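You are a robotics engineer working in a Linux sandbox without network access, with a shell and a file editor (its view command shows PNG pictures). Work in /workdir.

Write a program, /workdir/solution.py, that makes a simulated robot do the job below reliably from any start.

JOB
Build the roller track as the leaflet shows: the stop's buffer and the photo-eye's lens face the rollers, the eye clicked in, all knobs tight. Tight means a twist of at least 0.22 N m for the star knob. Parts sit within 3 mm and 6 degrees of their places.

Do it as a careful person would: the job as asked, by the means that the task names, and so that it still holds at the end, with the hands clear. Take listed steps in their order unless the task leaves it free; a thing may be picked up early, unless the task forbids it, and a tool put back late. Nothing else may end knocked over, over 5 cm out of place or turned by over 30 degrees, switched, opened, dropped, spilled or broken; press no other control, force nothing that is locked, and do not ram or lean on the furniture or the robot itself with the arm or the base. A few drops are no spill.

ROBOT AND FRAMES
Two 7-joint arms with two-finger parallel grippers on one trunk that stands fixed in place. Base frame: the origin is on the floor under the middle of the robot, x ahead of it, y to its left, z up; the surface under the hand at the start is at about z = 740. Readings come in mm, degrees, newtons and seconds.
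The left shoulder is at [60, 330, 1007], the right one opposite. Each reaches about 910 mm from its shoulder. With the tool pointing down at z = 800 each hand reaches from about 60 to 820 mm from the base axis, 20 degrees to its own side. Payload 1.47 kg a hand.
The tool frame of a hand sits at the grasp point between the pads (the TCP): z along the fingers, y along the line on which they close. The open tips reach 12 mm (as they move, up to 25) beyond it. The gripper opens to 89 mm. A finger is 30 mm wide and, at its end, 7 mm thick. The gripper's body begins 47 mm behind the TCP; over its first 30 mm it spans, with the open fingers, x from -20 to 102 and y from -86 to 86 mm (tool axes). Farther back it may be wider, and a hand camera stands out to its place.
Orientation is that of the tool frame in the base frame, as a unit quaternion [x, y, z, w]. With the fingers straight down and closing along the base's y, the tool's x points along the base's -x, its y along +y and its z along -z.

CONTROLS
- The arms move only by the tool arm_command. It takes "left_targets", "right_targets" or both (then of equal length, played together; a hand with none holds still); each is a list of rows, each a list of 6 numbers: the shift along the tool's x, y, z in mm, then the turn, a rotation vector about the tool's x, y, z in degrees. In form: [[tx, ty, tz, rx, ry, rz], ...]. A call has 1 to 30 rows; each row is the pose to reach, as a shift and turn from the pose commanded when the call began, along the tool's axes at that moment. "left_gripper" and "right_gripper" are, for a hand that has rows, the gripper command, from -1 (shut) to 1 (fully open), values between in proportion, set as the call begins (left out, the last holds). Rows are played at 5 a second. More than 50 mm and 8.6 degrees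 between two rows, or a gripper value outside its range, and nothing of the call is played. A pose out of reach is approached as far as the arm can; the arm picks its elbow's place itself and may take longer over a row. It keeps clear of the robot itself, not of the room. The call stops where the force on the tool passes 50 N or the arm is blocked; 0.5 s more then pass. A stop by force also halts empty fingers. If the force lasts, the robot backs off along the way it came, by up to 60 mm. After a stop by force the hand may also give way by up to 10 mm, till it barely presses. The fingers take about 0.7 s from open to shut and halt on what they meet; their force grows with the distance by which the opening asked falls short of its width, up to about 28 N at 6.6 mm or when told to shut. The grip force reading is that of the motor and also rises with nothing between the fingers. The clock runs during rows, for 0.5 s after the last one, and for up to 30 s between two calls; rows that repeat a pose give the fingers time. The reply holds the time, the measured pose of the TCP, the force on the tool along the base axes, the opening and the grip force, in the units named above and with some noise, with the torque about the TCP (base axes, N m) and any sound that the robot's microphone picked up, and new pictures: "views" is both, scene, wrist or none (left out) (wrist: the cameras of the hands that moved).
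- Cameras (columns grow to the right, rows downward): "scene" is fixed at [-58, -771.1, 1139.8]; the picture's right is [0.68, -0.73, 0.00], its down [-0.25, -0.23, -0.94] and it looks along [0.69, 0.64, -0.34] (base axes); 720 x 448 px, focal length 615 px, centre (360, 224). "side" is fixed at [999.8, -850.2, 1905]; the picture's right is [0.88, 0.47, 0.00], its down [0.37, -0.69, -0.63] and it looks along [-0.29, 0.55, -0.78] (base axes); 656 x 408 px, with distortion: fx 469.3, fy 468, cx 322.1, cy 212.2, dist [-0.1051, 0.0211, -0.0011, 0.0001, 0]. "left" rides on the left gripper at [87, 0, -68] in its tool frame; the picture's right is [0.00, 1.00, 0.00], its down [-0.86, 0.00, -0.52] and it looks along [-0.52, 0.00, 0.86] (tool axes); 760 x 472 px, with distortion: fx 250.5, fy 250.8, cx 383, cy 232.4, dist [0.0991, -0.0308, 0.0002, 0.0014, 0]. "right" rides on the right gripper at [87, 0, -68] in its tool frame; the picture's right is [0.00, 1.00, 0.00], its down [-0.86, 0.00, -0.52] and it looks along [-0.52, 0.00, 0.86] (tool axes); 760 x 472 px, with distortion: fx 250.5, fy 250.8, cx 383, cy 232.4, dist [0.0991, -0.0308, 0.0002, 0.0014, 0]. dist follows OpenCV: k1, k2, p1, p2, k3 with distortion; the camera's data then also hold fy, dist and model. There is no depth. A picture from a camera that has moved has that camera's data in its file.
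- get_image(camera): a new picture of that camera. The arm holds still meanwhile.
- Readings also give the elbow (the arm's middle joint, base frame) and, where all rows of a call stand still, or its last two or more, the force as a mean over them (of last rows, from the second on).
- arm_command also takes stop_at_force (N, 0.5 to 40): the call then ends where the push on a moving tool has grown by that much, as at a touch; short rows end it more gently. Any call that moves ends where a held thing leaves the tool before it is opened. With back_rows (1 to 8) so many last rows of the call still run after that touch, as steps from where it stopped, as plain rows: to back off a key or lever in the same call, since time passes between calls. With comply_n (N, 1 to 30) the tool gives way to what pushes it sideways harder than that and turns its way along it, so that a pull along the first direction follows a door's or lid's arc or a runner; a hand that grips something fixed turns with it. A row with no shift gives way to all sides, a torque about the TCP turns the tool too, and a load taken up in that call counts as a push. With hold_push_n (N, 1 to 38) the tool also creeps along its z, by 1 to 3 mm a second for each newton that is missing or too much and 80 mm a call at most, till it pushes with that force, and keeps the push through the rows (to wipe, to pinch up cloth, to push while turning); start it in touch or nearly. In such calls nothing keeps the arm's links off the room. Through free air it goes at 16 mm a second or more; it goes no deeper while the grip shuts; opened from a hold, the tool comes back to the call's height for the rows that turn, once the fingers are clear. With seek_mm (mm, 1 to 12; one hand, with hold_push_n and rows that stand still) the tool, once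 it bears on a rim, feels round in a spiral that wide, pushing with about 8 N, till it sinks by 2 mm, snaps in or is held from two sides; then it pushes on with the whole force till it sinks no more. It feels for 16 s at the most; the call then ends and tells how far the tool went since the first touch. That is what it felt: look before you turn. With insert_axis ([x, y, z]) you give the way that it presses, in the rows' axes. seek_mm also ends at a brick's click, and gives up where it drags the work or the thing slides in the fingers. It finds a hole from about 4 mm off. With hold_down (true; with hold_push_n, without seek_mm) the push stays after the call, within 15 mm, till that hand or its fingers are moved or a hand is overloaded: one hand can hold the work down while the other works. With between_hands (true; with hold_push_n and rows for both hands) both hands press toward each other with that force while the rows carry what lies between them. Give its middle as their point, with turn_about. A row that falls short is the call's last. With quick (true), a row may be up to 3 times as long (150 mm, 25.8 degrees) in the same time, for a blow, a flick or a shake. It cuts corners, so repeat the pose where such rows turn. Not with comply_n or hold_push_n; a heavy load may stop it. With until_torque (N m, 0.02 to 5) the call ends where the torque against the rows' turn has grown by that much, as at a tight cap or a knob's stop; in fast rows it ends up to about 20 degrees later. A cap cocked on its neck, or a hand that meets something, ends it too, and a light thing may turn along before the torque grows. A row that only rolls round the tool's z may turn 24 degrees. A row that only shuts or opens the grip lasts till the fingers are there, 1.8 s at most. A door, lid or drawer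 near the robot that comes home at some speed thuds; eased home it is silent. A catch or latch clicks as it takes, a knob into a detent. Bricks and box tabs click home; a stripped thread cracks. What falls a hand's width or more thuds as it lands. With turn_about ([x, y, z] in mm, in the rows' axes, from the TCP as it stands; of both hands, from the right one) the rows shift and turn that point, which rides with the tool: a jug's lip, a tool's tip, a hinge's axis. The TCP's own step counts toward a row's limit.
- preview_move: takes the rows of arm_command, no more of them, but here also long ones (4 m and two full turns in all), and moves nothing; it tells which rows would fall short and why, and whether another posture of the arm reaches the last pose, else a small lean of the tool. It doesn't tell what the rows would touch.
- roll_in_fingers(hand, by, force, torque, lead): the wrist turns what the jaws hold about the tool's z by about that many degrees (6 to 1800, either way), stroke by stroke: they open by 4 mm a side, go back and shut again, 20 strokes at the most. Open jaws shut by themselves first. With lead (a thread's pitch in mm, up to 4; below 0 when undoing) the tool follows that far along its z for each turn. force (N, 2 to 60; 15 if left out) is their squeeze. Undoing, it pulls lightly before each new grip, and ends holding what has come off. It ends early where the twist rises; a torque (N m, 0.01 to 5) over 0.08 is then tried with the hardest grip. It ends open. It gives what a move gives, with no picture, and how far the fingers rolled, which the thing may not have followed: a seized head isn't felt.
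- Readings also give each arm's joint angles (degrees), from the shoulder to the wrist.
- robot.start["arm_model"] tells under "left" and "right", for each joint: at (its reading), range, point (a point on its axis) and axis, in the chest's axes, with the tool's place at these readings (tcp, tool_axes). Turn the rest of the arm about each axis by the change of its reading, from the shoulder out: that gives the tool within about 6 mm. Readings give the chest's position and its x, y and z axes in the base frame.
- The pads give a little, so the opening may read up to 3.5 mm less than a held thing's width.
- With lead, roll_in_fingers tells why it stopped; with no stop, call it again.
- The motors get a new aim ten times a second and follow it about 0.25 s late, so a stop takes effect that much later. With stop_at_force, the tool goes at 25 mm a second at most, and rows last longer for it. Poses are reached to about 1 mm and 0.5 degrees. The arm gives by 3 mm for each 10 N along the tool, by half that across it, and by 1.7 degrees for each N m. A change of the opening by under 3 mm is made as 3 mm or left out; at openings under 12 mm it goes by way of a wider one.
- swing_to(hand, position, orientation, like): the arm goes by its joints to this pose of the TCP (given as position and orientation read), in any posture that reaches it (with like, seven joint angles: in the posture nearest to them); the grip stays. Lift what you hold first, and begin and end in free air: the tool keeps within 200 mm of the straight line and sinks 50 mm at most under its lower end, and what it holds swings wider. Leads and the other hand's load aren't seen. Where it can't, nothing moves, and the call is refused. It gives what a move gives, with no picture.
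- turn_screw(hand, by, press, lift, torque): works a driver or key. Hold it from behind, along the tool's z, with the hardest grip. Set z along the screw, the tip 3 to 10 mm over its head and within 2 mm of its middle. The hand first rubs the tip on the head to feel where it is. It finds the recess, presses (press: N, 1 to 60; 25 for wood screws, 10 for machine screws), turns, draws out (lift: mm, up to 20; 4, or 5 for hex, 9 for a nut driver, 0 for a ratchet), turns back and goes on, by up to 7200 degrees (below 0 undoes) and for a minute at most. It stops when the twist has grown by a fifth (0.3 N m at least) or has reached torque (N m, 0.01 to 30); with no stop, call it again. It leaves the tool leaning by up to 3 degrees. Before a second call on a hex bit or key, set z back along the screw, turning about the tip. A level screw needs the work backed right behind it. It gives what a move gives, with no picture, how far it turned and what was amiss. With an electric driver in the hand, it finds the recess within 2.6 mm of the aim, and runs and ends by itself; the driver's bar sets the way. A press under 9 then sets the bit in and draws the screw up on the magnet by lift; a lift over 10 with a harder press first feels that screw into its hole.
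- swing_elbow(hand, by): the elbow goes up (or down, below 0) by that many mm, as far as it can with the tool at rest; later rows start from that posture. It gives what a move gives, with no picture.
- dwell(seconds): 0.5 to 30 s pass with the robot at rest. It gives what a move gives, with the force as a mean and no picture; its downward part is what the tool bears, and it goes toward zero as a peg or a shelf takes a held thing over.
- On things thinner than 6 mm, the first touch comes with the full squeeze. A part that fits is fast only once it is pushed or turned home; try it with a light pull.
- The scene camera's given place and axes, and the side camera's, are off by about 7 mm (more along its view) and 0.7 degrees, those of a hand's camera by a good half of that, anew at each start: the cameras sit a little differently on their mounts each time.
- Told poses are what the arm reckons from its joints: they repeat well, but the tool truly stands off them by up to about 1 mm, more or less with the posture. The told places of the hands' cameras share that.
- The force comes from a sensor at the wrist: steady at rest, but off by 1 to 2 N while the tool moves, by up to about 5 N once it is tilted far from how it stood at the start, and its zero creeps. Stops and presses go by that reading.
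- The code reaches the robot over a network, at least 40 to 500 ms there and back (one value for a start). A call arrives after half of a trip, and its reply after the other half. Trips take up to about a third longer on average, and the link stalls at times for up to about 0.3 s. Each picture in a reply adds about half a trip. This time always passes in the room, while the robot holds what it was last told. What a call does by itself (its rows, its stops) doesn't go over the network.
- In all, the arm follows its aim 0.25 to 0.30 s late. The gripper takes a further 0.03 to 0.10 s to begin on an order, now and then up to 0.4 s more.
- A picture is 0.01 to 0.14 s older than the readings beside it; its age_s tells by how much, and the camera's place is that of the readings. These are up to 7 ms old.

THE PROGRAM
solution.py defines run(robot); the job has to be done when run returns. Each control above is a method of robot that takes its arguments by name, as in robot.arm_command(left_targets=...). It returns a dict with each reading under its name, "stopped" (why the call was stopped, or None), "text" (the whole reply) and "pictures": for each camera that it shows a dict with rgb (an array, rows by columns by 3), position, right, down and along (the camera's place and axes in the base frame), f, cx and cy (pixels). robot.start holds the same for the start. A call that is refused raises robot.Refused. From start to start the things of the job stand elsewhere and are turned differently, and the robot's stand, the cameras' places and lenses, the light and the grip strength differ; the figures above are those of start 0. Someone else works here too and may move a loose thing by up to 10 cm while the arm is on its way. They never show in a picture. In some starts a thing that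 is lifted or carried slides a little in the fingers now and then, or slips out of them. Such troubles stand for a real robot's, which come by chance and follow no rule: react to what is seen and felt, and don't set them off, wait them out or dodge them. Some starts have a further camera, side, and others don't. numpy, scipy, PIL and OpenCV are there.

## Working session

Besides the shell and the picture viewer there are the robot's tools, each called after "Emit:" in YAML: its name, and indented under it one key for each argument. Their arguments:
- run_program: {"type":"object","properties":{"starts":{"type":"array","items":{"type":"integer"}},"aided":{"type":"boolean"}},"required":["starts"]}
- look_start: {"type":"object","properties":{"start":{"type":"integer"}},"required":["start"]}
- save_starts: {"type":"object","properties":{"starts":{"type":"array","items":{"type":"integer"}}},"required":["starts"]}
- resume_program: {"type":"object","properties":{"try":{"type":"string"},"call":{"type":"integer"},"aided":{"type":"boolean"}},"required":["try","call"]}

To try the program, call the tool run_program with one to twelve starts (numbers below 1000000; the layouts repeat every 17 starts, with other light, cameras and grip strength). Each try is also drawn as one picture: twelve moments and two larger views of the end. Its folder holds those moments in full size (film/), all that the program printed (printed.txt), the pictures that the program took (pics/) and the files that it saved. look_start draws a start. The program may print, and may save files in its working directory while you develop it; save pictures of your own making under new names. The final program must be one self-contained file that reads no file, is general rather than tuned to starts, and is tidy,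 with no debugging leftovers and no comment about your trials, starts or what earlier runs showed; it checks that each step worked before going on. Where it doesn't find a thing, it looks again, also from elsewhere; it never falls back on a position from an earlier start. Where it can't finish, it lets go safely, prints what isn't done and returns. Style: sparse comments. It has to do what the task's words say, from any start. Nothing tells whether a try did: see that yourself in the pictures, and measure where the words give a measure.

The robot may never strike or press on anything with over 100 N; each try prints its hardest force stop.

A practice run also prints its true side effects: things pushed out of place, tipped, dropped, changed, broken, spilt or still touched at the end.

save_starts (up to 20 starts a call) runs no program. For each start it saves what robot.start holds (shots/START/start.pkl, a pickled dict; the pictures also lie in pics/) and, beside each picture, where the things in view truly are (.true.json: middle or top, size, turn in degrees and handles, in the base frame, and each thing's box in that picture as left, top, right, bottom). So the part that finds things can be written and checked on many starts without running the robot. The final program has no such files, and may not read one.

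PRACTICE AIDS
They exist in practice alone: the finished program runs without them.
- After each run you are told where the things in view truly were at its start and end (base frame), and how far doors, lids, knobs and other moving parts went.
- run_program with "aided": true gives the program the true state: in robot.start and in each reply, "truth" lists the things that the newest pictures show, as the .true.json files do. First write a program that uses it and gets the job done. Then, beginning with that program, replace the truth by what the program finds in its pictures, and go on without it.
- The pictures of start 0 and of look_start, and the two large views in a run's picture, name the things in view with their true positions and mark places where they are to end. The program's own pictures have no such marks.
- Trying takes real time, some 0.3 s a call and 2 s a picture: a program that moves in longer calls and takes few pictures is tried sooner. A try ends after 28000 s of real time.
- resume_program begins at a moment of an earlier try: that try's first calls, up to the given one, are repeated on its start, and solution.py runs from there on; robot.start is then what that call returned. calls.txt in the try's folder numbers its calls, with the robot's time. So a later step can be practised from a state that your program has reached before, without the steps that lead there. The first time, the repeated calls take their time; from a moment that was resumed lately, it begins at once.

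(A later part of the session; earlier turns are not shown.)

```bash
cd /workdir; cat src/a_geometry.py src/b_parts.py
```

```text
"""Builds the roller track with two arms, guided by the hand cameras and the wrist forces.

Lengths are in mm, angles in degrees, and poses are 4 x 4 matrices in the base frame.
"""
from collections import namedtuple
from contextlib import suppress
from functools import lru_cache
from itertools import product

import cv2
import numpy as np
from scipy.spatial.distance import cdist
from scipy.spatial.transform import Rotation

BENCH = 740.0
X, Y, Z = np.eye(3)
DOWN = np.diag([-1.0, 1.0, -1.0, 1.0])


class Setback(Exception):
    """A step did not work and may be tried again."""


# ---------------------------------------------------------------- poses

def shift(*offset):
    pose = np.eye(4)
    pose[:3, 3] = np.hstack(offset)
    return pose


def turn(rotvec):
    pose = np.eye(4)
    pose[:3, :3] = Rotation.from_rotvec(rotvec, degrees=True).as_matrix()
    return pose


def rotvec_of(pose):
    return Rotation.from_matrix(pose[:3, :3]).as_rotvec(degrees=True)


def about(point, motion):
    return shift(point) @ motion @ shift(-np.asarray(point))


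def inv(pose):
    return np.linalg.inv(pose)


def apply(pose, points):
    return points @ pose[:3, :3].T + pose[:3, 3]


def norm(v):
    return np.linalg.norm(v, axis=-1)


def unit(v):
    return v / np.maximum(norm(v), 1e-9)[..., None]


def dot(a, b):
    return np.sum(a * b, axis=-1)


def wrap(angle):
    return (angle + 180) % 360 - 180


def bearing(v):
    return np.degrees(np.arctan2(v[..., 1], v[..., 0]))


def angle_about(axis, a, b):
    return np.degrees(np.arctan2(dot(np.cross(a, b), axis), dot(a, b)))


def tilt_between(a, b):
    """The smallest rotation vector that takes direction a to direction b."""
    axis = unit(np.cross(a, b))
    return axis * angle_about(axis, a, b)


def lean_and_yaw(tool):
    lean = tilt_between(-Z, tool[:3, 2])
    return lean, bearing((turn(-lean) @ tool @ DOWN)[:3, 0])


def tool_pose(position, yaw, lean=0.0):
    """The camera looks along yaw and rises as the tool leans."""
    return shift(position) @ turn(Z * yaw) @ turn(Y * lean) @ DOWN


def raised(pose, height):
    return shift(0, 0, height) @ pose


def blend(a, b, share):
    return shift((b - a)[:3, 3] * share) @ a @ turn(rotvec_of(inv(a) @ b) * share)


# ---------------------------------------------------------------- shapes

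def spread(a, b, step):
    count = max(1, int(6 * np.sqrt(norm(b - a)) / step))
    return a + np.outer((np.arange(count) + 0.5) / count, b - a), np.tile(unit(b - a), (count, 1))


def circle(centre, axis, radius, count):
    angle = np.arange(count)[:, None] * 2 * np.pi / count
    a, b = np.roll(axis, 1), np.roll(axis, 2)
    return centre + radius * (np.cos(angle) * a + np.sin(angle) * b), np.cos(angle) * b - np.sin(angle) * a


class Shape:
    """Boxes and round rods, with points along the edges that a camera can see."""

    def __init__(self, step=3.0):
        self.step = step
        self.boxes, self.rods, self.solids, self.edges = [], [], [], []

    def line(self, a, b):
        self.edges.append(spread(np.array(a, float), np.array(b, float), self.step))

    def ring(self, centre, axis, radius):
        self.edges.append(circle(np.array(centre), axis, radius, max(10, int(6.3 * radius / self.step))))

    def box(self, xs, ys, zs, outlined=True):
        corners = np.array(list(product(xs, ys, zs)), float)
        self.boxes.append((corners.min(0), corners.max(0)))
        sides = [(a, b) for a, b in product(corners, corners) if np.sum(a != b) == 1 and np.sum(b - a) > 0]
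        self.solids.append(np.vstack([corners] + [np.linspace(a, b, int(norm(b - a) / 15) + 2)[1:-1] for a, b in sides]))
        if outlined:
            for a, b in sides:
                self.line(a, b)

    def rod(self, centre, axis, radius, span, rims=(0, 1), outlined=True):
        ends = [np.array(centre) + axis * t for t in span]
        self.rods.append((ends, axis, radius, outlined))
        stations = np.linspace(*ends, int((span[1] - span[0]) / 20) + 2)
        self.solids.append(np.vstack([circle(station, axis, radius, 16)[0] for station in stations]))
        for i in rims:
            self.ring(ends[i], axis, radius)

    def cloud(self):
        return np.vstack(self.solids)

    def outline(self, eye):
        edges = list(self.edges)
        for (a, b), axis, radius, outlined in self.rods:
            toward = (eye - a) * (1 - axis)
            if outlined and norm(toward) > 1.05 * radius:
                share = radius / norm(toward)
                for side in (-1, 1):
                    rim = radius * (share * unit(toward) + side * np.sqrt(1 - share ** 2) * np.cross(axis, unit(toward)))
                    edges.append(spread(a + rim, b + rim, self.step))
        return np.vstack([e[0] for e in edges]), np.vstack([e[1] for e in edges])

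    def hides(self, points, eye, margin):
        """Which points the shape, grown by the margin, hides from the eye."""
        ray = eye - points
        ray[np.abs(ray) < 1e-6] = 1e-6
        hidden = np.zeros(len(points), bool)
        for low, high in self.boxes:
            a, b = (low - margin - points) / ray, (high + margin - points) / ray
            hidden |= np.maximum(np.minimum(a, b).max(1), 0) < np.maximum(a, b).min(1)
        for (low, high), axis, radius, _ in self.rods:
            start, way = (points - low) * (1 - axis), ray * (1 - axis)
            middle = -dot(start, way) / dot(way, way)
            half = np.sqrt(np.maximum(middle ** 2 - (dot(start, start) - (radius + margin) ** 2) / dot(way, way), 0))
            a, b = ((low - points) @ axis - margin) / (ray @ axis), ((high - points) @ axis + margin) / (ray @ axis)
            hidden |= (np.maximum(np.maximum(middle - half, np.minimum(a, b)), 0)
                       < np.minimum(middle + half, np.maximum(a, b)))
        return hidden


def tip_length(width):
    """How far the fingertips reach beyond the tool's centre."""
    return np.sqrt(55 ** 2 - (width / 2 - 8.9) ** 2) - 31.0


def hand_shape(width):
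    """The parts of the hand that its own camera sees."""
    shape, tip, inner = Shape(), tip_length(width), width / 2
    for side in (-1, 1):
        shape.box((-15, 15), (side * inner, side * (inner + 7)), (tip - 14, tip), False)
        shape.box((-15, 15), (side * inner, side * (inner + 12)), (tip - 38, tip - 14), False)
        shape.box((-16, 16), (side * (inner + 2), side * (inner + 22)), (tip - 56, tip - 38), False)
        shape.box((-18, 18), (side * max(inner / 2, 8), side * (inner + 38)), (-100, tip - 56), False)
    shape.box((-20, 56), (-36, 36), (-100, -59), False)
    return shape


# Along the track x runs toward the stop and y toward the photo-eye; z is up from the bench.
SLOTS, STOP_SLOT = (-140.0, -80.0, -20.0, 40.0, 100.0), 152.0
STUDS = ((-110.0, 90.0), (70.0, 90.0), (-110.0, -90.0), (70.0, -90.0))
PLATE_TOP, STUD_TOP = 61.8, 125.0
SOCKET, SOCKET_FLOOR, SOCKET_TOP = (118.0, 126.8), 50.5, 60.5


def frame_shape():
    shape = Shape(4.0)
    notches = [(x, 4.4, 12.1) for x in SLOTS] + [(STOP_SLOT, 5.4, 23.0)]
    for side in (-1, 1):
        ys, left = (side * 80.1, side * 100.2), -170.0
        profile = [(left, 6.8), (left, PLATE_TOP)]
        for x, half, depth in notches:
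            shape.box((left, x - half), ys, (6.8, PLATE_TOP), False)
            shape.box((x - half - 1, x + half + 1), ys, (6.8, PLATE_TOP - depth), False)
            profile += [(x - half, PLATE_TOP), (x - half, PLATE_TOP - depth),
                        (x + half, PLATE_TOP - depth), (x + half, PLATE_TOP)]
            left = x + half
        shape.box((left, 170), ys, (6.8, PLATE_TOP), False)
        profile += [(170, PLATE_TOP), (170, 6.8)]
        for (x, z), (next_x, next_z) in zip(profile, profile[1:] + profile[:1]):
            shape.line((x, ys[0], z), (x, ys[1], z))
            for y in ys:
                shape.line((x, y, z), (next_x, y, next_z))
    for x, y in STUDS:
        shape.rod((x, y, 0), Z, 3.6, (PLATE_TOP, 112), ())
        shape.rod((x, y, 0), Z, 4.0, (112, STUD_TOP), (1,))
    for x, _ in STUDS[:2]:
        shape.box((x - 12, x + 12), (-80, 80), (8, 22.7))
    x, y = SOCKET
    shape.box((x - 14, x + 14), (100, y + 19), (40, SOCKET_TOP), False)
    return shape


def roller_shape():
    shape = Shape()
    shape.rod((0, 0, 0), Y, 19.05, (-75.1, 75.1))
    shape.rod((0, 0, 0), Y, 15.6, (-78.5, 78.5), (0, 1), False)
    shape.rod((0, 0, 0), Y, 3.5, (-98.8, -78.5), (0,))
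    shape.rod((0, 0, 0), Y, 3.5, (78.5, 98.8), (1,))
    return shape


def stop_shape():
    shape = Shape()
    shape.box((-9, 9), (-78.5, 78.5), (0, 66))
    shape.box((-14.8, -9), (-67.5, 67.5), (46.5, 63.8))
    for side in (-1, 1):
        shape.box((-5, 5), (side * 78.5, side * 100), (13.2, 50.2))
    return shape


def eye_shape():
    shape = Shape(2.0)
    shape.box((-10, 10), (-15, 15), (0, 46))
    return shape


def spacer_shape():
    shape = Shape(1.5)
    shape.rod((0, 0, 0), Z, 10.0, (-16, 16))
    for z in (-16, 16):
        shape.ring((0, 0, z), Z, 4.2)
    return shape


def rail_shape():
    shape = Shape()
    shape.box((-135, 135), (-13, 13), (-9, 9))
    for x, z in product((-90, 90), (-9, 9)):
        shape.edges.append(circle(np.array([x, 0, z]), Z, 4.25, 24))
    return shape


def knob_shape():
    shape = Shape(1.5)
    shape.rod((0, 0, 0), Z, 10.7, (0, 11.8))
    shape.rod((0, 0, 0), Z, 14.6, (16.5, 29.6), (), False)
    angle = np.arange(70) * 2 * np.pi / 70
    rim = (17.9 + 1.8 * np.cos(7 * angle))[:, None] * circle(0, Z, 1, 70)[0]
    for z, scale in ((17.5, 1), (27, 1), (30, 0.86)):
        shape.edges.append((scale * rim + Z * z, unit(np.roll(rim, -1, 0) - np.roll(rim, 1, 0))))
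    for lobe in unit(rim[::10]):
        shape.rod(16 * lobe, Z, 3.5, (17.5, 27), (), False)
    return shape


def rack_shape():
    shape = Shape(6.0)
    shape.box((-150, 150), (-81, 81), (0, 6))
    for side in (-1, 1):
        shape.box((-150, 150), (side * 81, side * 93), (0, 36))
    return shape


def leaflet_shape():
    shape = Shape(6.0)
    shape.box((0, 200), (-210, 210), (0, 6), False)
    for step in range(10):
        shape.box((15 * step + 7, 160), (-210, 210), (6 + 26 * step, 32 + 26 * step), False)
    shape.line((0, -210, 6), (0, 210, 6))
    for y in (-210, 210):
        shape.line((0, y, 6), (149, y, 263))
    return shape


# ---------------------------------------------------------------- parts

# Where on the pads a part is taken: offset across the finger, depth from its tip, and cost.
PAD_SPOTS = ((0, 19, 0.0), (0, 13, 0.3), (0, 8, 1.0), (0, 4, 2.0), (0, 1.5, 3.5), (8, 11, 1.8), (8, 5, 2.7), (-8, 5, 2.7))
LEANS = (-30, -15, 0, 8, 15, 22, 30, 37, 45, 52, 60)


def grasps(point, yaws, width, best_lean=0, leans=(-15, 45), cost=0.0, turned=(0, 0, 0), centre=(0, 0, 0)):
    """Tool poses in a part's frame: from above it, leaning about the line on which the fingers close."""
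    return [(about(centre, turn(turned)) @ tool_pose(point, yaw, lean) @ shift(x, 0, depth - tip_length(width)), width,
             cost + extra + ((lean - best_lean) / 28) ** 2 + max(-lean, 0) / 30)
            for yaw, lean, (x, depth, extra) in product(yaws, LEANS, PAD_SPOTS) if leans[0] <= lean <= leans[1]]


class Kind:
    """A sort of thing on the bench.

    rests: the ways it may lie, the usual one first. twins: turns that leave it the same.
    yaws: the range in which to look for it. guesses and phases: placings and spins that its colours cannot tell apart.
    marks: dark spots that tell its flips apart. entry: the height over its seat at which it first
    meets the frame. caught: the height from which it would drop into its seat.
    brink: a tilt from which it falls the right way up."""

    def __init__(self, name, count, shape, colour, rests=((0, 0, 0),), holds=(), twins=(np.eye(4),), axis=None,
                 yaws=(0, 180), guesses=(np.eye(4),), phases=(0,), height=None, marks=(), flips=(),
                 entry=0, caught=0, brink=None):
        self.name, self.count, self.shape, self.colour = name, count, shape, colour
        self.axis, self.yaws, self.guesses, self.height, self.marks = axis, yaws, guesses, height, marks
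        self.phases, self.entry, self.caught = phases, entry, caught
        self.cloud = shape.cloud()
        self.middle = (self.cloud.min(0) + self.cloud.max(0)) / 2
        size = np.ptp(self.cloud, axis=0)
        self.length = (size > 150) * (size == size.max()) * 1.0
        self.rests = [self.resting(turn(rest)) for rest in rests]
        self.brink = brink and self.resting(turn(brink))
        self.twins, self.flips = (np.array([about(self.middle * Z, t) for t in turns]) for turns in (twins, flips))
        self.grasps, self.widths, self.costs = map(np.array, zip(*holds)) if holds else ([], [], [])

    def resting(self, pose):
        """The pose, shifted onto the bench at the origin."""
        return shift(-apply(pose, self.middle)[:2], BENCH - apply(pose, self.cloud)[:, 2].min()) @ pose


def is_upright(kind, pose):
    """Whether the part is round and its axis plumb."""
    return kind.axis is not None and abs(pose[2, :3] @ kind.axis) > 0.99


def spins(axis, step, flips=(0,)):
    return [turn(X * flip) @ turn(axis * angle) for flip in flips for angle in range(0, 360, step)]


def roller_kind(name, count, colour):
    holds = [g for y in (0, -20, 20, -48, 48) for g in grasps((0, y, 2), [90], 38, 12, cost=y ** 2 / 160)]
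    kind = Kind(name, count, roller_shape(), colour, holds=holds, twins=spins(Y, 10, (0, 180)), axis=Y, entry=24, caught=7,
                guesses=[shift(x, 0, 0) for x in (0, -14, 14)])
    kind.rests.append(raised(kind.rests[0], 11))
    return kind


def stop_grasps():
    holds = [g for y in (0, -25, 25) for g in grasps((-2.9, y, 55), (90, 270), 23.8, 10, cost=abs(y) / 8)]
    for side in (-1, 1):
        for y in (0, -30, 30):
            holds += grasps((0, y, 36), (90, 270), 68, 20, (-30, 60), 2 + abs(y) / 15, Y * 90 * side, (0, 0, 33))
        for y, angle in product((-92, 92), (76, 90, 104)):
            holds += grasps((0, y, 33), (90, 270), 37.5, 0, (0, 15), 12, Y * angle * side, (0, 0, 31.7))
    return holds


def eye_grasps():
    holds = grasps((0, 0, 36), (90, 270), 20, 15)
    for x in (0, -3, 3):
        holds += grasps((x, 0, 36), (0, 180), 30, 15, (-30, 60), abs(x) / 6)
    for angle, (yaws, width) in product((-90, 90), (((0, 180), 30), ((90, 270), 46))):
        holds += grasps((0, 0, 26), yaws, width, 0, (0, 60), 0, Y * angle, (0, 0, 23))
    for angle in (-90, 90):
        holds += grasps((0, 0, 30), (90, 270), 20, 0, (0, 60), 0, X * angle, (0, 0, 25))
    return holds


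FRAME = Kind("track frame", 1, frame_shape(), "blue", yaws=(-180, 0), height=PLATE_TOP,
             guesses=[turn(Z * yaw) @ shift(x, 0, 0) for yaw in (0, 180) for x in (0, -60, 60)])
FRAME.rests = [shift(0, 0, BENCH)]
# Most of the frame's edges also fit when it is taken end for end, or one slot along.
FRAME_LOOKALIKES = [about(X * SLOTS[2], turn(Z * yaw)) @ shift(x, 0, 0) for yaw in (0, 180) for x in (0, -60, 60)]
RACK = Kind("roller rack", 1, rack_shape(), "wood")
LEAFLET = Kind("leaflet", 1, leaflet_shape(), "pale", yaws=(-40, 40), height=20,
               guesses=[shift(12, y, 0) for y in range(-100, 101, 25)])
STEEL, RUBBER = roller_kind("steel roller", 4, "grey"), roller_kind("rubber roller", 1, "red")
STOP = Kind("end stop", 1, stop_shape(), "yellow", [(0, 0, 0), (0, 90, 0), (0, -83, 0), (90, 0, 0), (-90, 0, 0)],
            stop_grasps(), entry=36, caught=10, guesses=spins(Z, 180), flips=spins(Z, 180),
            marks=[((-14.8, y, 55), (-9, y, 28), -X, (0, 12, 4), 1.0) for y in (-40, 0, 40)])
EYE = Kind("photo-eye", 1, eye_shape(), "orange", [(0, 90, 0), (0, 0, 0), (90, 0, 0)], eye_grasps(),
           entry=10, caught=6.5, flips=spins(Z, 180, (0, 180)),
           marks=[((0, -15, 33.7), (0, -15, 12.3), -Y, (3, 0, 4), 1.0),
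                  ((0, -5.5, 46), (0, 10.5, 46), Z, (0.8, 0.8, 0), 0.7)])
SPACER = Kind("spacer", 4, spacer_shape(), "grey", [(0, 0, 0), (90, 0, 0)], axis=Z, entry=63, caught=20,
              twins=spins(Z, 15, (0, 180)),
              holds=grasps((0, 0, 8), [0], 20, 20, (-30, 60)) + grasps((0, 0, 3), [0], 32, 0, (0, 30), 1, X * 90))
RAIL = Kind("guide rail", 2, rail_shape(), "pale", [(0, 0, 0), (90, 0, 0)], entry=31, caught=10, brink=(44, 0, 0),
            twins=spins(Z, 180, (0, 180)),
            holds=[g for x in (0, -20, 20) for g in grasps((x, 0, 2.5), [0], 26, 8, cost=abs(x) / 8)]
            + grasps((0, 0, 5), [0], 18, 0, (0, 30), 0, X * 90))
KNOB = Kind("star knob", 4, knob_shape(), "dark", [(0, 0, 0), (0, 90, 0), (0, 63, 0), (180, 0, 0)], axis=Z,
            entry=5.8, caught=3, twins=spins(Z, 15), phases=(0, 17, 34),
            holds=grasps((0, 0, 22), [0], 37.3, 8, (-30, 60))
            + grasps((0, 0, 19), [0], 37.3, 8, (-30, 60), 0, Y * 180, (0, 0, 19)))
PARTS = (RUBBER, STEEL, STOP, RAIL, EYE, KNOB, SPACER)

KNOB_START, KNOB_TIGHT = 119.2, 112.0
STEPS = ([(RUBBER if x == SLOTS[1] else STEEL, shift(x, 0, 53.3)) for x in SLOTS[::-1]]
         + [(STOP, shift(STOP_SLOT, 0, 25.7)), (EYE, shift(SOCKET, SOCKET_FLOOR))]
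         + [(SPACER, shift(stud, 78)) for stud in STUDS]
         + [(RAIL, shift(-20, y, 103)) for y in (90, -90)]
         + [(KNOB, shift(stud, KNOB_START)) for stud in STUDS])


class Body:
    """step and seat: where it is mounted, if it is; wariness: extra cost of grasps that went wrong."""

    def __init__(self, kind, pose):
        self.kind, self.pose = kind, pose
        self.step, self.seat, self.oriented, self.merit = None, None, not kind.marks, 0.0
        self.wariness = np.zeros((2, len(kind.grasps)))

    def middle(self):
        return apply(self.pose, self.kind.middle)

    def racked(self):
        return self.kind in (STEEL, RUBBER) and abs(self.pose[2, 3] - self.kind.rests[1][2, 3]) < 4

    def toppled(self):
        return self.kind is not EYE and (self.pose @ self.kind.twins)[:, 2, 2].max() < 0.9
```

```bash
cd /workdir; cat src/c_vision.py
```

```text
# ---------------------------------------------------------------- pictures

CAMERA_PLACE = np.array([87.0, 0.0, -68.0])
COLOURS = {
    "bench": lambda g, b, light: (np.abs(g) < 0.08) & (np.abs(b) < 0.05),
    "blue": lambda g, b, light: b > 0.28,
    "red": lambda g, b, light: (g < -0.7) & (b > -0.14),
    "yellow": lambda g, b, light: (g > -0.55) & (b < -0.5),
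    "orange": lambda g, b, light: (g < -0.48) & (b < -0.1) & (light - g > 0.8),
    "wood": lambda g, b, light: (g < -0.36) & (g > -0.85) & (b < -0.05) & (b > -0.6),
    "grey": lambda g, b, light: (g > -0.42) & (b > -0.03) & (b < 0.28) & (b - 0.5 * g > 0.075),
    "pale": lambda g, b, light: (g > -0.42) & (g < -0.12) & (np.abs(b - 0.05) < 0.18) & (light > 0.12),
    "dark": lambda g, b, light: (g > -0.42) & (b > 0) & (b < 0.28) & (b - 0.5 * g > 0.11) & (light < 0.4),
}
FLOOR_COLOURS = ("grey", "pale", "dark")
USUAL_BENCH = np.array([0.31, -0.03, 4.7])


def paint(canvas, points, value):
    cv2.fillConvexPoly(canvas, cv2.convexHull(np.round(points * 4).astype(np.int32)), value, shift=2)


def grown(image, radius):
    return cv2.dilate(image, cv2.getStructuringElement(cv2.MORPH_ELLIPSE, (2 * radius + 1,) * 2))


def sample(image, points, method=cv2.INTER_NEAREST):
    points = np.atleast_3d(points.T).T.astype(np.float32)
    return cv2.remap(image, points[..., 0], points[..., 1], method)


class View:
    """One picture of a hand camera, freed of its distortion."""

    def __init__(self, arm, picture):
        self.arm, self.tool, self.width = arm, arm.pose, arm.width
        self.told = shift(apply(arm.pose, CAMERA_PLACE))
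        self.told[:3, :3] = np.c_[picture["right"], picture["down"], picture["along"]]
        f, cx, cy = picture["f"], picture["cx"], picture["cy"]
        lens = np.array([[f, 0, cx], [0, picture.get("fy", f), cy], [0, 0, 1]])
        self.lens = np.array([[1.06 * f, 0, cx], [0, 1.06 * f, cy], [0, 0, 1]])
        rows, columns = picture["rgb"].shape[:2]
        us, vs = cv2.initUndistortRectifyMap(lens, np.array(picture.get("dist", np.zeros(5))), None,
                                             self.lens, (columns, rows), cv2.CV_32F)
        self.rgb = cv2.remap(picture["rgb"], us, vs, cv2.INTER_CUBIC)
        self.inside = (us > 2) & (us < columns - 3) & (vs > 2) & (vs < rows - 3)
        self.inside[[0, 1, -2, -1]] = self.inside[:, [0, 1, -2, -1]] = False
        self.place(10)
        self.tones, self.masks = self.against_bench(), {}
        self.glare, self.gain = self.rgb.max(2) > 248, max(np.exp(USUAL_BENCH[2] - arm.bench_tone[2]), 1)

    def place(self, margin=4):
        """Takes over the arm's camera calibration and masks out the hand."""
        self.pose = self.told @ self.arm.mount
        hand = self.silhouette(hand_shape(self.width).solids, self.tool)
        self.open = (self.inside & (grown(hand, margin) == 0)).astype(np.uint8)

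    def against_bench(self):
        """Greenness, blueness and brightness of each pixel, compared with the bench top."""
        red, green, blue = cv2.split(np.log(cv2.GaussianBlur(self.rgb.astype(np.float32), (0, 0), 0.8) + 4))
        tones = np.stack([green - red, blue - green, np.maximum(np.maximum(red, green), blue)], axis=-1)
        bench = (tones[..., 0] > 0.17) & (np.abs(tones[..., 1] + 0.04) < 0.1) & (self.open > 0)
        if bench.sum() > 5000:
            self.arm.bench_tone = np.median(tones[bench], axis=0)
        return (tones - self.arm.bench_tone).astype(np.float16)

    def coloured(self, colour):
        if colour not in self.masks:
            self.masks[colour] = COLOURS[colour](*np.moveaxis(self.tones.astype(np.float32), -1, 0)).astype(np.uint8)
        return self.masks[colour]

    def project(self, points):
        local = (points - self.pose[:3, 3]) @ self.pose[:3, :3]
        return (local / np.maximum(local[..., 2:], 1)) @ self.lens[:2].T

    def sees(self, points):
        return sample(self.open, self.project(points))[0] > 0

    def silhouette(self, solids, pose):
        canvas = np.zeros(self.inside.shape, np.uint8)
        for solid in solids:
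            points = apply(pose, solid)
            points = points[(points - self.pose[:3, 3]) @ self.pose[:3, 2] > 8]
            if len(points) > 2:
                paint(canvas, self.project(points), 1)
        return canvas

    def visible_edges(self, body, others):
        eye = self.pose[:3, 3]
        own_eye = apply(inv(body.pose), eye)
        points, tangents = body.kind.shape.outline(own_eye)
        shown = self.sees(apply(body.pose, points))
        shown[shown] = ~body.kind.shape.hides(points[shown], own_eye, -0.3)
        points, tangents = apply(body.pose, points[shown]), tangents[shown] @ body.pose[:3, :3].T
        across = np.cross(unit(points - eye), tangents)
        shown = norm(across) > 0.35
        for other in others:
            if other is not body and shown.any():
                back = inv(other.pose)
                shown[shown] = ~other.kind.shape.hides(apply(back, points[shown]), apply(back, eye), 1.2)
        return points[shown], tangents[shown], unit(across[shown])

    def is_screened(self, body, others):
        return 2 * len(self.visible_edges(body, others)[0]) < len(self.visible_edges(body, [])[0])

    def match(self, body, others, reach):
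        """Model edge points, their pixel gradients, and the offset and strength of the nearest image edge."""
        points, tangents, across = self.visible_edges(body, others)
        if not len(points):
            return points, across, np.zeros(0), np.zeros(0)
        pixels = self.project(points)
        along = unit(self.project(points + 0.1 * tangents) - pixels)
        normal = along[:, ::-1] * [-1, 1]
        gradient = across * dot(self.project(points + 0.1 * across) - pixels, normal)[:, None] * 10
        steps = np.arange(-reach - 1.5, reach + 1.6, 0.5)
        line = pixels[:, None] + steps[:, None] * normal[:, None]
        profile = sum(sample(self.rgb, line + k * along[:, None], cv2.INTER_LINEAR).astype(np.float32)
                      for k in (-1, 0, 1)) / 3
        edge = self.gain * norm(profile[:, 2:] - profile[:, :-2])
        peak = (edge[:, 1:-1] >= edge[:, 2:]) & (edge[:, 1:-1] >= edge[:, :-2])
        merit = np.sqrt(edge[:, 1:-1]) * peak * np.exp(-0.5 * (steps[2:-2] / (0.6 * reach)) ** 2)
        if reach > 4:
            own = sample(self.coloured(body.kind.colour), line).astype(np.float32)
            merit *= 0.4 + np.abs(cv2.Sobel(cv2.blur(own, (5, 1)), -1, 1, 0, ksize=1))[:, 2:-2] * 2.5
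        best = merit.argmax(1)
        before, top, after = (edge[np.arange(len(best)), best + k] for k in range(3))
        offset = steps[2:-2][best] + 0.25 * (before - after) / np.minimum(before - 2 * top + after, -1e-3)
        return points, gradient, np.clip(offset, -reach, reach), np.clip((top - 4) / 8, 0, 1) * (merit.max(1) > 0)


def motion_columns(points, gradient, centre, axes):
    return np.c_[gradient @ axes, np.radians(np.cross(points - centre, gradient)) @ axes]


def robust_step(jacobian, offset, weight, sigma, so_far, reach):
    step = np.zeros(len(sigma))
    for _ in range(6):
        w = 0.5 * weight / (1 + ((offset - jacobian @ step) / (0.25 * reach)) ** 2)
        step = np.linalg.solve(jacobian.T @ (jacobian * w[:, None]) + np.diag(1 / sigma ** 2),
                               jacobian.T @ (w * offset) - so_far / sigma ** 2)
    return step


def fit(body, views, others, sigma, reaches=(6, 4, 2.5, 2), axes=np.eye(3), riders=()):
    """Moves the body and its riders onto the image edges; gives the share of their edge points found there."""
    so_far, score = np.zeros(6), 0.0
    for reach in reaches:
        matches = [view.match(part, others, reach) for view, part in product(views, (body, *riders))]
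        points, gradient, offset, weight = map(np.concatenate, zip(*matches))
        if len(points) < 12:
            return 0.0
        centre = body.middle()
        jacobian = motion_columns(points, gradient, centre, axes)
        trust = min(1.0, 40 * len(views) / len(points))
        step = robust_step(jacobian, offset, trust * weight, np.array(sigma, float), so_far, reach)
        so_far += step
        for part in (body, *riders):
            part.pose = shift(axes @ step[:3]) @ about(centre, turn(axes @ step[3:])) @ part.pose
        score = np.sum(weight * np.exp(-0.5 * (offset - jacobian @ step) ** 2)) / max(len(points), 30)
    return score


def levelled(pose):
    return shift(pose[:2, 3], BENCH) @ turn(Z * bearing(pose[:, 0]))


def uncalibrate(views):
    for view in views:
        view.arm.mount = np.eye(4)
        view.place(10)


def calibrate(frame, views):
    """Finds the frame and the true mounting of the cameras together."""
    uncalibrate(views)
    arms = list(dict.fromkeys(view.arm for view in views))
    frame.pose = levelled(frame.pose)
    first = 6 + 6 * len(arms)
    sigma = np.r_[20, 20, 0.05, 0.005, 0.005, 5, np.tile([8, 8, 8, 0.7, 0.7, 0.7], len(arms)), [0.4] * 3 * len(views)]
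    total = np.zeros(len(sigma))
    for reach in (14, 10, 7, 4, 2.5, 2):
        rows = []
        for i, view in enumerate(views):
            points, gradient, offset, weight = view.match(frame, [], reach)
            jacobian, column = np.zeros((len(points), len(sigma))), 6 + 6 * arms.index(view.arm)
            jacobian[:, :6] = motion_columns(points, gradient, frame.pose[:3, 3], np.eye(3))
            jacobian[:, column:column + 6] = -motion_columns(points, gradient, view.pose[:3, 3], view.pose[:3, :3])
            jacobian[:, first + 3 * i:first + 3 * i + 3] = -gradient
            rows.append((jacobian, offset, weight))
        jacobian, offset, weight = map(np.concatenate, zip(*rows))
        step = robust_step(jacobian, offset, weight, sigma, total, reach)
        total += step
        frame.pose = shift(step[:3]) @ about(frame.pose[:3, 3], turn(step[3:6])) @ frame.pose
        for arm, change in zip(arms, step[6:first].reshape(-1, 6)):
            arm.mount = arm.mount @ shift(change[:3]) @ turn(change[3:])
        for view, slack in zip(views, total[first:].reshape(-1, 3)):
            view.pose = shift(slack) @ view.told @ view.arm.mount
    log("calibrated", total[6:first], np.std(total[first:].reshape(-1, 3), 0))  # dev
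    for view in views:
        view.place()
    return np.mean(weight * np.exp(-0.5 * (offset - jacobian @ step) ** 2))


# ---------------------------------------------------------------- finding things

WORK_AREA = (np.array([210.0, -720.0]), np.array([1110.0, 720.0]))
CELL, LEAST_MERIT = 3.0, 0.8


def plan_view(views, masks, area, height):
    """From +1 where the views show the mask at that height to -1 where they show something else."""
    xs, ys = np.meshgrid(*[np.arange(low, high, CELL) for low, high in zip(*area)])
    points = np.stack([xs, ys, np.full(xs.shape, height)], axis=-1)
    total, weights = np.zeros(xs.shape), np.full(xs.shape, 0.02)
    for view, mask in zip(views, masks):
        ray = unit(points - view.pose[:3, 3])
        value = sample(mask, view.project(points), cv2.INTER_LINEAR)
        weight = ray[..., 2] ** 2 * (ray @ view.pose[:3, 2] > 0.2)
        total += weight * value
        weights += weight * np.abs(value)
    return (total / weights).astype(np.float32)


def stencil(kind, pose, height):
    """+1 spread over the part's section at that height and -1 over a band around it."""
    half = int(norm(apply(pose, kind.cloud)[:, :2]).max() / CELL) + 5
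    inside = np.zeros((2 * half + 1,) * 2, np.uint8)
    for solid in kind.shape.solids:
        points = apply(pose, solid)
        if points[:, 2].min() < height < points[:, 2].max():
            paint(inside, points[:, :2] / CELL + half, 1)
    band = grown(inside, 3) - grown(inside, 1)
    return (inside / max(inside.sum(), 1) - band / max(band.sum(), 1)).astype(np.float32)


def hunches(kind, rest, views, masks, area):
    """Placings of the resting part at which the colours suggest it."""
    points = apply(rest, kind.cloud)
    low = points[:, 2].min()
    levels = [low + share * (kind.height or np.ptp(points[:, 2])) for share in (0.25, 0.88)]
    plans = [plan_view(views, masks, area, level) for level in levels]
    step = np.clip(400 / np.ptp(points[:, :2], axis=0).max(), 2, 15)
    yaws = [0] if is_upright(kind, rest) else np.arange(*(kind.yaws if rest[2, 2] > 0.8 else (0, 360)), step)
    best, best_yaw = np.full(plans[0].shape, -1.0, np.float32), np.zeros(plans[0].shape)
    for yaw in yaws:
        response = sum(cv2.filter2D(plan, -1, stencil(kind, turn(Z * yaw) @ rest, level),
                                    borderType=cv2.BORDER_CONSTANT) for plan, level in zip(plans, levels)) / 4
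        best_yaw[response > best] = yaw
        best = np.maximum(best, response)
    rows, columns = np.nonzero((best == grown(best, 5)) & (best > 0.16))
    return [(best[r, c], shift(area[0] + CELL * np.array([c, r]), 0) @ turn(Z * best_yaw[r, c]))
            for r, c in sorted(zip(rows, columns), key=lambda cell: -best[cell])[:20]]


def nearest_views(views, point, count=4):
    seeing = [view for view in views if view.sees(point + 12 * np.array([X, Y, -X, -Y])).sum() > 1]
    return sorted(seeing, key=lambda view: norm(view.pose[:3, 3] - point))[:count]


def around(point, radius):
    return point[:2] - radius, point[:2] + radius


def frame_hunches(views, area=WORK_AREA):
    places = hunches(FRAME, FRAME.rests[0], views, colour_masks(FRAME, views), area)
    return [place @ guess @ FRAME.rests[0] for _, place in places[:1] for guess in FRAME.guesses]


def resting_slack(kind=None):
    return [8, 8, 3, 1.5, 1.5, 8] if kind in (STEEL, RUBBER) else [8, 8, 0.2, 0.1, 0.1, 10]


def colour_masks(kind, views, known=(), bench=None, on_top=False):
    """+1 for the part's colour, -1 for others, and 0 in glare, on the hand, on known things and off the bench.

    For a part on top of known things, only what they could show by themselves is left out."""
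    masks, alike = [], FLOOR_COLOURS if kind.colour in FLOOR_COLOURS else (kind.colour,)
    for view in views:
        mask = np.where(view.coloured(kind.colour), 1, view.glare - 1.0).astype(np.float32) * view.open
        if bench is not None and kind.colour in FLOOR_COLOURS:
            mask[(view.silhouette([bench], np.eye(4)) == 0) & ((mask > 0) | (not on_top))] = 0
        for body in known:
            if body.kind.colour in alike if on_top else body.kind is not RACK:
                mask[(view.silhouette(body.kind.shape.solids, body.pose) > 0) & ((mask > 0) | (not on_top))] = 0
        masks.append(mask)
    return masks


def coverage(body, views, masks):
    """The share of the body's silhouettes that has its colour, less what spills over."""
    covered = area = 0.0
    for view, mask in zip(views, masks):
        inside = view.silhouette(body.kind.shape.solids, body.pose) * view.open
        covered += np.sum(mask * inside) - np.sum(mask[grown(inside, 7) > grown(inside, 1)] > 0)
        area += inside.sum()
    return covered / max(area, 1)


def best_covers(body, views, masks):
    """The placings round about a body at which it best covers its colour."""
    kind, middle = body.kind, body.middle()
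    yaws = [0] if kind.length.any() or is_upright(kind, body.pose) else range(0, 360, 30)
    bodies = [Body(kind, shift(x, y, 0) @ about(middle, turn(Z * yaw)) @ body.pose)
              for x, y, yaw in product((0, -6, 6), (0, -6, 6), yaws)]
    return sorted(bodies, key=lambda other: -coverage(other, views, masks))[:1 + len(yaws) // 2]


def find(kind, views, known, bench, wanted, area=WORK_AREA, rests=None, slack=None, thorough=False):
    """The most likely bodies of a kind among what the known ones leave unexplained."""
    masks, candidates = colour_masks(kind, views, known, bench), []
    large, slack = kind not in PARTS, slack or resting_slack(kind)
    for rest in rests or kind.rests:
        places = [(hunch, place) for hunch, place in hunches(kind, rest, views, masks, area)
                  if not any(overlap(Body(kind, place @ rest), other) for other in known)]
        for hunch, place in places[:wanted + 3]:
            near = views if large else nearest_views(views, apply(place @ rest, kind.middle))
            if near:
                bodies = [Body(kind, place @ guess @ rest) for guess in kind.guesses]
                near_masks = [masks[views.index(view)] for view in near]
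                if thorough:
                    bodies += best_covers(bodies[0], near, near_masks)
                scores = [fit(body, near, known, slack, (20, 12, 6, 3)) if large else refit(body, near, known, slack)
                          for body in bodies]
                body, score = bodies[np.argmax(scores)], max(scores)
                if thorough:
                    hunch = coverage(body, near, near_masks)
                log("   ?", kind.name, body.middle(), "up", body.pose[2, 2], "hunch", hunch, "fit", score)  # dev
                if score > np.clip(0.85 - hunch, 0.42, 0.78):
                    body.merit = score + 0.5 * hunch
                    candidates.append(body)
    found = []
    for body in sorted(candidates, key=lambda body: -body.merit):
        if len(found) < wanted and not any(overlap(body, other) for other in known + found):
            found.append(body)
    return found


def perch_hunches(kind, views, masks, area, relief, random):
    """Poses on top of other things, in any tilt, at which the colours suggest the part."""
    count, kept, brood = 30000, 250, 30
    points = kind.cloud[np.linspace(0, len(kind.cloud) - 1, 41).astype(int)] - kind.middle
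    points, radius = np.float32(points - np.clip(points, -2, 2)), norm(points).max()
    masks = [cv2.blur(mask, (3, 3)) for mask in masks]

    def rated(turns, places):
        cloud = points @ np.float32(turns.inv().as_matrix()) + np.float32(places[:, None])
        tops = relief.under(cloud)
        rise = np.clip(0, *((floor - cloud[..., 2]).max(1) for floor in (BENCH, tops)))[:, None] * np.float32(Z)
        cloud += rise[:, None]
        seen = sum(sample(mask, view.project(cloud), cv2.INTER_LINEAR) / (1 + norm(cloud - view.pose[:3, 3]) / 100) ** 2
                   for view, mask in zip(views, masks))
        return np.where(cloud[..., 2] > tops - 20, seen, np.minimum(seen, 0) - 0.02).sum(1), places + rise, cloud

    def tilted(turns, angles):
        return turns * Rotation.from_rotvec(angles * (1 - kind.length), degrees=True)

    spots = random.uniform([*area[0], BENCH], [*area[1], BENCH + 150], (count, 12, 3))
    spots = spots[np.arange(count), (relief.under(spots) > BENCH).argmax(1)]
    turns = (Rotation.from_rotvec(Z * random.uniform(0, 360, (count, 1)), degrees=True)
             * Rotation.from_matrix(random.choice(kind.rests, count)[:, :3, :3]))
    turns = tilted(turns, random.normal(0, 14, (count, 3)))
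    scores, places, clouds = rated(turns, spots + random.normal(0, radius / 3, (count, 3)))
    best = np.argsort(-scores)[:kept]
    for step in (14, 14, 10, 7, 5, 3):
        changes = random.normal(0, step, (2, kept * brood, 3)) * (np.arange(kept * brood) % brood > 0)[:, None]
        turns = tilted(turns[best.repeat(brood)], np.degrees(changes[0] / radius))
        scores, places, clouds = rated(turns, places[best.repeat(brood)] + changes[1])
        best = scores.reshape(kept, brood).argmax(1) + brood * np.arange(kept)
    chosen = []
    for i in best[np.argsort(-scores[best])]:
        if scores[i] > 0.4 * scores.max() > 0 and all(cdist(clouds[i], clouds[k]).min(1).mean() > 4.5 for k in chosen):
            chosen.append(i)
    log("   ? perch", scores[chosen[:20]])  # dev
    return [shift(places[i]) @ turn(turns[i].as_rotvec(degrees=True)) @ shift(-kind.middle) for i in chosen[:20]]


def find_perched(kind, views, known, bench, area, relief, least=LEAST_MERIT):
    """The most likely body of a kind among those that would lie on or against other things."""
    masks, random = colour_masks(kind, views, known, bench, on_top=True), np.random.default_rng(len(views))

    def fitted(pose):
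        body = Body(kind, pose)
        score = refit(body, views, known, ASKEW_SLACK, reaches=(16, 10, 6, 4, 2.5, 2), slides=(0,))
        shares = sorted(view.sees(apply(body.pose, kind.cloud)).mean() for view in views)
        doubtful = sum(shares) < 0.8 or sum(shares[:-1]) < 0.2 or any(overlap(body, other) for other in known)
        body.merit = score + 0.5 * coverage(body, views, masks) - doubtful
        log("   ? on top", kind.name, body.middle(), body.pose[2, :3], score, body.merit)  # dev
        return body

    def nudged(body):
        spread = np.where(kind.length == 0, 400 / np.ptp(kind.cloud, axis=0).max(), 14)
        nudge = shift(random.normal(0, 3 + 14 * kind.length)) @ turn(random.normal(0, spread))
        return body.pose @ about(kind.middle, nudge)

    bodies = [fitted(pose) for pose in perch_hunches(kind, views, masks, area, relief, random)]
    for kept in (5, 3, 2):
        bodies = sorted(bodies, key=lambda body: -body.merit)[:kept]
        bodies += [fitted(nudged(body)) for body in bodies * 4]
    bodies.sort(key=lambda body: -body.merit)
    for body in bodies[:1]: log("  on top", kind.name, body.middle(), body.pose[2, :3], body.merit, coverage(body, views, masks))  # dev
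    return [body for body in bodies[:1] if body.merit > least]


def refit(body, views, others, sigma, axes=np.eye(3), reaches=(10, 6, 4, 2.5, 2), slides=(0, -9, 9)):
    """As fit, but from several beginnings; a round part keeps its spin."""
    kind, start, middle, trials = body.kind, body.pose, body.middle(), []
    for phase, slide in product(kind.phases, slides if kind.length.any() else (0,)):
        body.pose = start @ turn(Z * phase) @ shift(slide * kind.length)
        trials.append((fit(body, views, others, sigma, reaches, axes), body.pose))
    score, body.pose = max(trials, key=lambda trial: trial[0])
    if kind.axis is not None:
        tilt = tilt_between(start[:3, :3] @ kind.axis, body.pose[:3, :3] @ kind.axis)
        body.pose = shift(body.middle() - middle) @ about(middle, turn(tilt)) @ start
    body.pose = raised(body.pose, max(BENCH - apply(body.pose, kind.cloud)[:, 2].min(), 0))
    return score


def fit_in_hand(body, view, pad):
    """Finds a held part: it may sit firm, have sunk, or have slewed about the pads as well."""
    kind, nominal, closing = body.kind, body.pose, view.tool[:3, 1]
    level = unit(np.cross(closing, Z))
    axes, spin = np.c_[level, closing, np.cross(level, closing)], 12 if kind is KNOB else 0.5
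    tries = [(0, 0, 0, (1, 0.5, 1.2, 0.4, 1.5, spin), 0)]
    tries += [(0, drop, 0, (0.9, 0.5, 4, 0.4, 1.5, spin), 0.04) for drop in (3, 8, 14)]
    tries += [(along, drop, angle, (4, 0.5, 4, 0.5, 6, spin), 0.1) for along, drop, angle in
              product((0, -8, 8) if kind.length.any() else (0,), (0, 6, 12), (0, -9, 9, -20, 20, -32, 32))]
    best, expected = (-np.inf, 0, nominal), len(view.visible_edges(body, [])[0])
    for along, drop, angle, slack, handicap in tries:
        if best[0] > 0.86 - handicap:
            break
        body.pose = start = shift(axes @ [along, 0, -drop]) @ about(pad, turn(closing * angle)) @ nominal
        score = refit(body, [view], [], slack, axes, (8, 4, 2.5, 2), (0,))
        moved = np.r_[(body.middle() - apply(start, kind.middle)) @ axes, rotvec_of(body.pose @ inv(start)) @ axes]
        shown = min(len(view.visible_edges(body, [])[0]) / max(expected, 1), 1)
        merit = score - 0.4 * (1 - shown) - handicap - abs(angle) / 400 - 0.015 * np.sum((moved / slack) ** 2)
        best = max(best, (merit, score, body.pose), key=lambda trial: trial[0])
        log("   ? hand", (along, drop, angle), score, merit, moved)  # dev
    body.pose = best[2]
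    return best[1]


def bench_outline(views):
    plan = plan_view(views, [(view.coloured("bench") * 2.0 - 1).astype(np.float32) * view.open for view in views],
                     WORK_AREA, BENCH)
    rows, columns = np.nonzero(cv2.erode((plan > 0.5).astype(np.uint8), np.ones((7, 7))))
    corners = cv2.convexHull(np.float32(WORK_AREA[0] + CELL * np.c_[columns, rows]))[:, 0]
    corners = np.c_[corners, np.full(len(corners), BENCH)]
    return np.linspace(corners, np.roll(corners, 1, 0), 60).reshape(-1, 3)


def overlap(a, b):
    local = apply(inv(b.pose), a.middle())
    return any(np.all((local > solid.min(0) - 4) & (local < solid.max(0) + 4)) for solid in b.kind.shape.solids)


def orient(body, views, others):
    """Flips the model so that its dark marks lie where they are seen; tells if that is sure."""
    options = []
    for flip in body.kind.flips:
        pose, support = body.pose @ flip, 0.0
        for (spot, plain, normal, size, dark), view in product(body.kind.marks, views):
            patch = np.array(list(product((-1, 0, 1), repeat=3))) * size
            points = apply(pose, np.vstack([spot + patch, plain + patch]))
            camera = view.pose[:3, 3]
            facing = unit(camera - points[13]) @ pose[:3, :3] @ normal
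            sharp = facing * min(max(size), 4) ** 0.5 * 250 / norm(camera - points[13])
            if sharp > 0.55 and view.sees(points).all() and not any(
                    b.kind.shape.hides(apply(inv(b.pose), points), apply(inv(b.pose), camera), 1).any()
                    for b in others if b is not body):
                green = sample(view.rgb, view.project(points), cv2.INTER_LINEAR)[0, :, 1] + 4.0
                contrast = np.log(green[27:].mean() / green[:27].mean()) / dark
                support += min(sharp, 1.5) * (np.clip(contrast, -0.5, 1) - 0.35)
        options.append((support, pose))
    options.sort(key=lambda option: -option[0])
    log("  support", body.kind.name, np.array([o[0] for o in options]), rotvec_of(inv(body.pose) @ options[0][1]).round())  # dev
    lead = options[0][0] - options[1][0]
    if lead > 0:
        body.pose = options[0][1]
    return lead > 0.4 and (options[0][0] > 0.3 or len(options) == 2)
```

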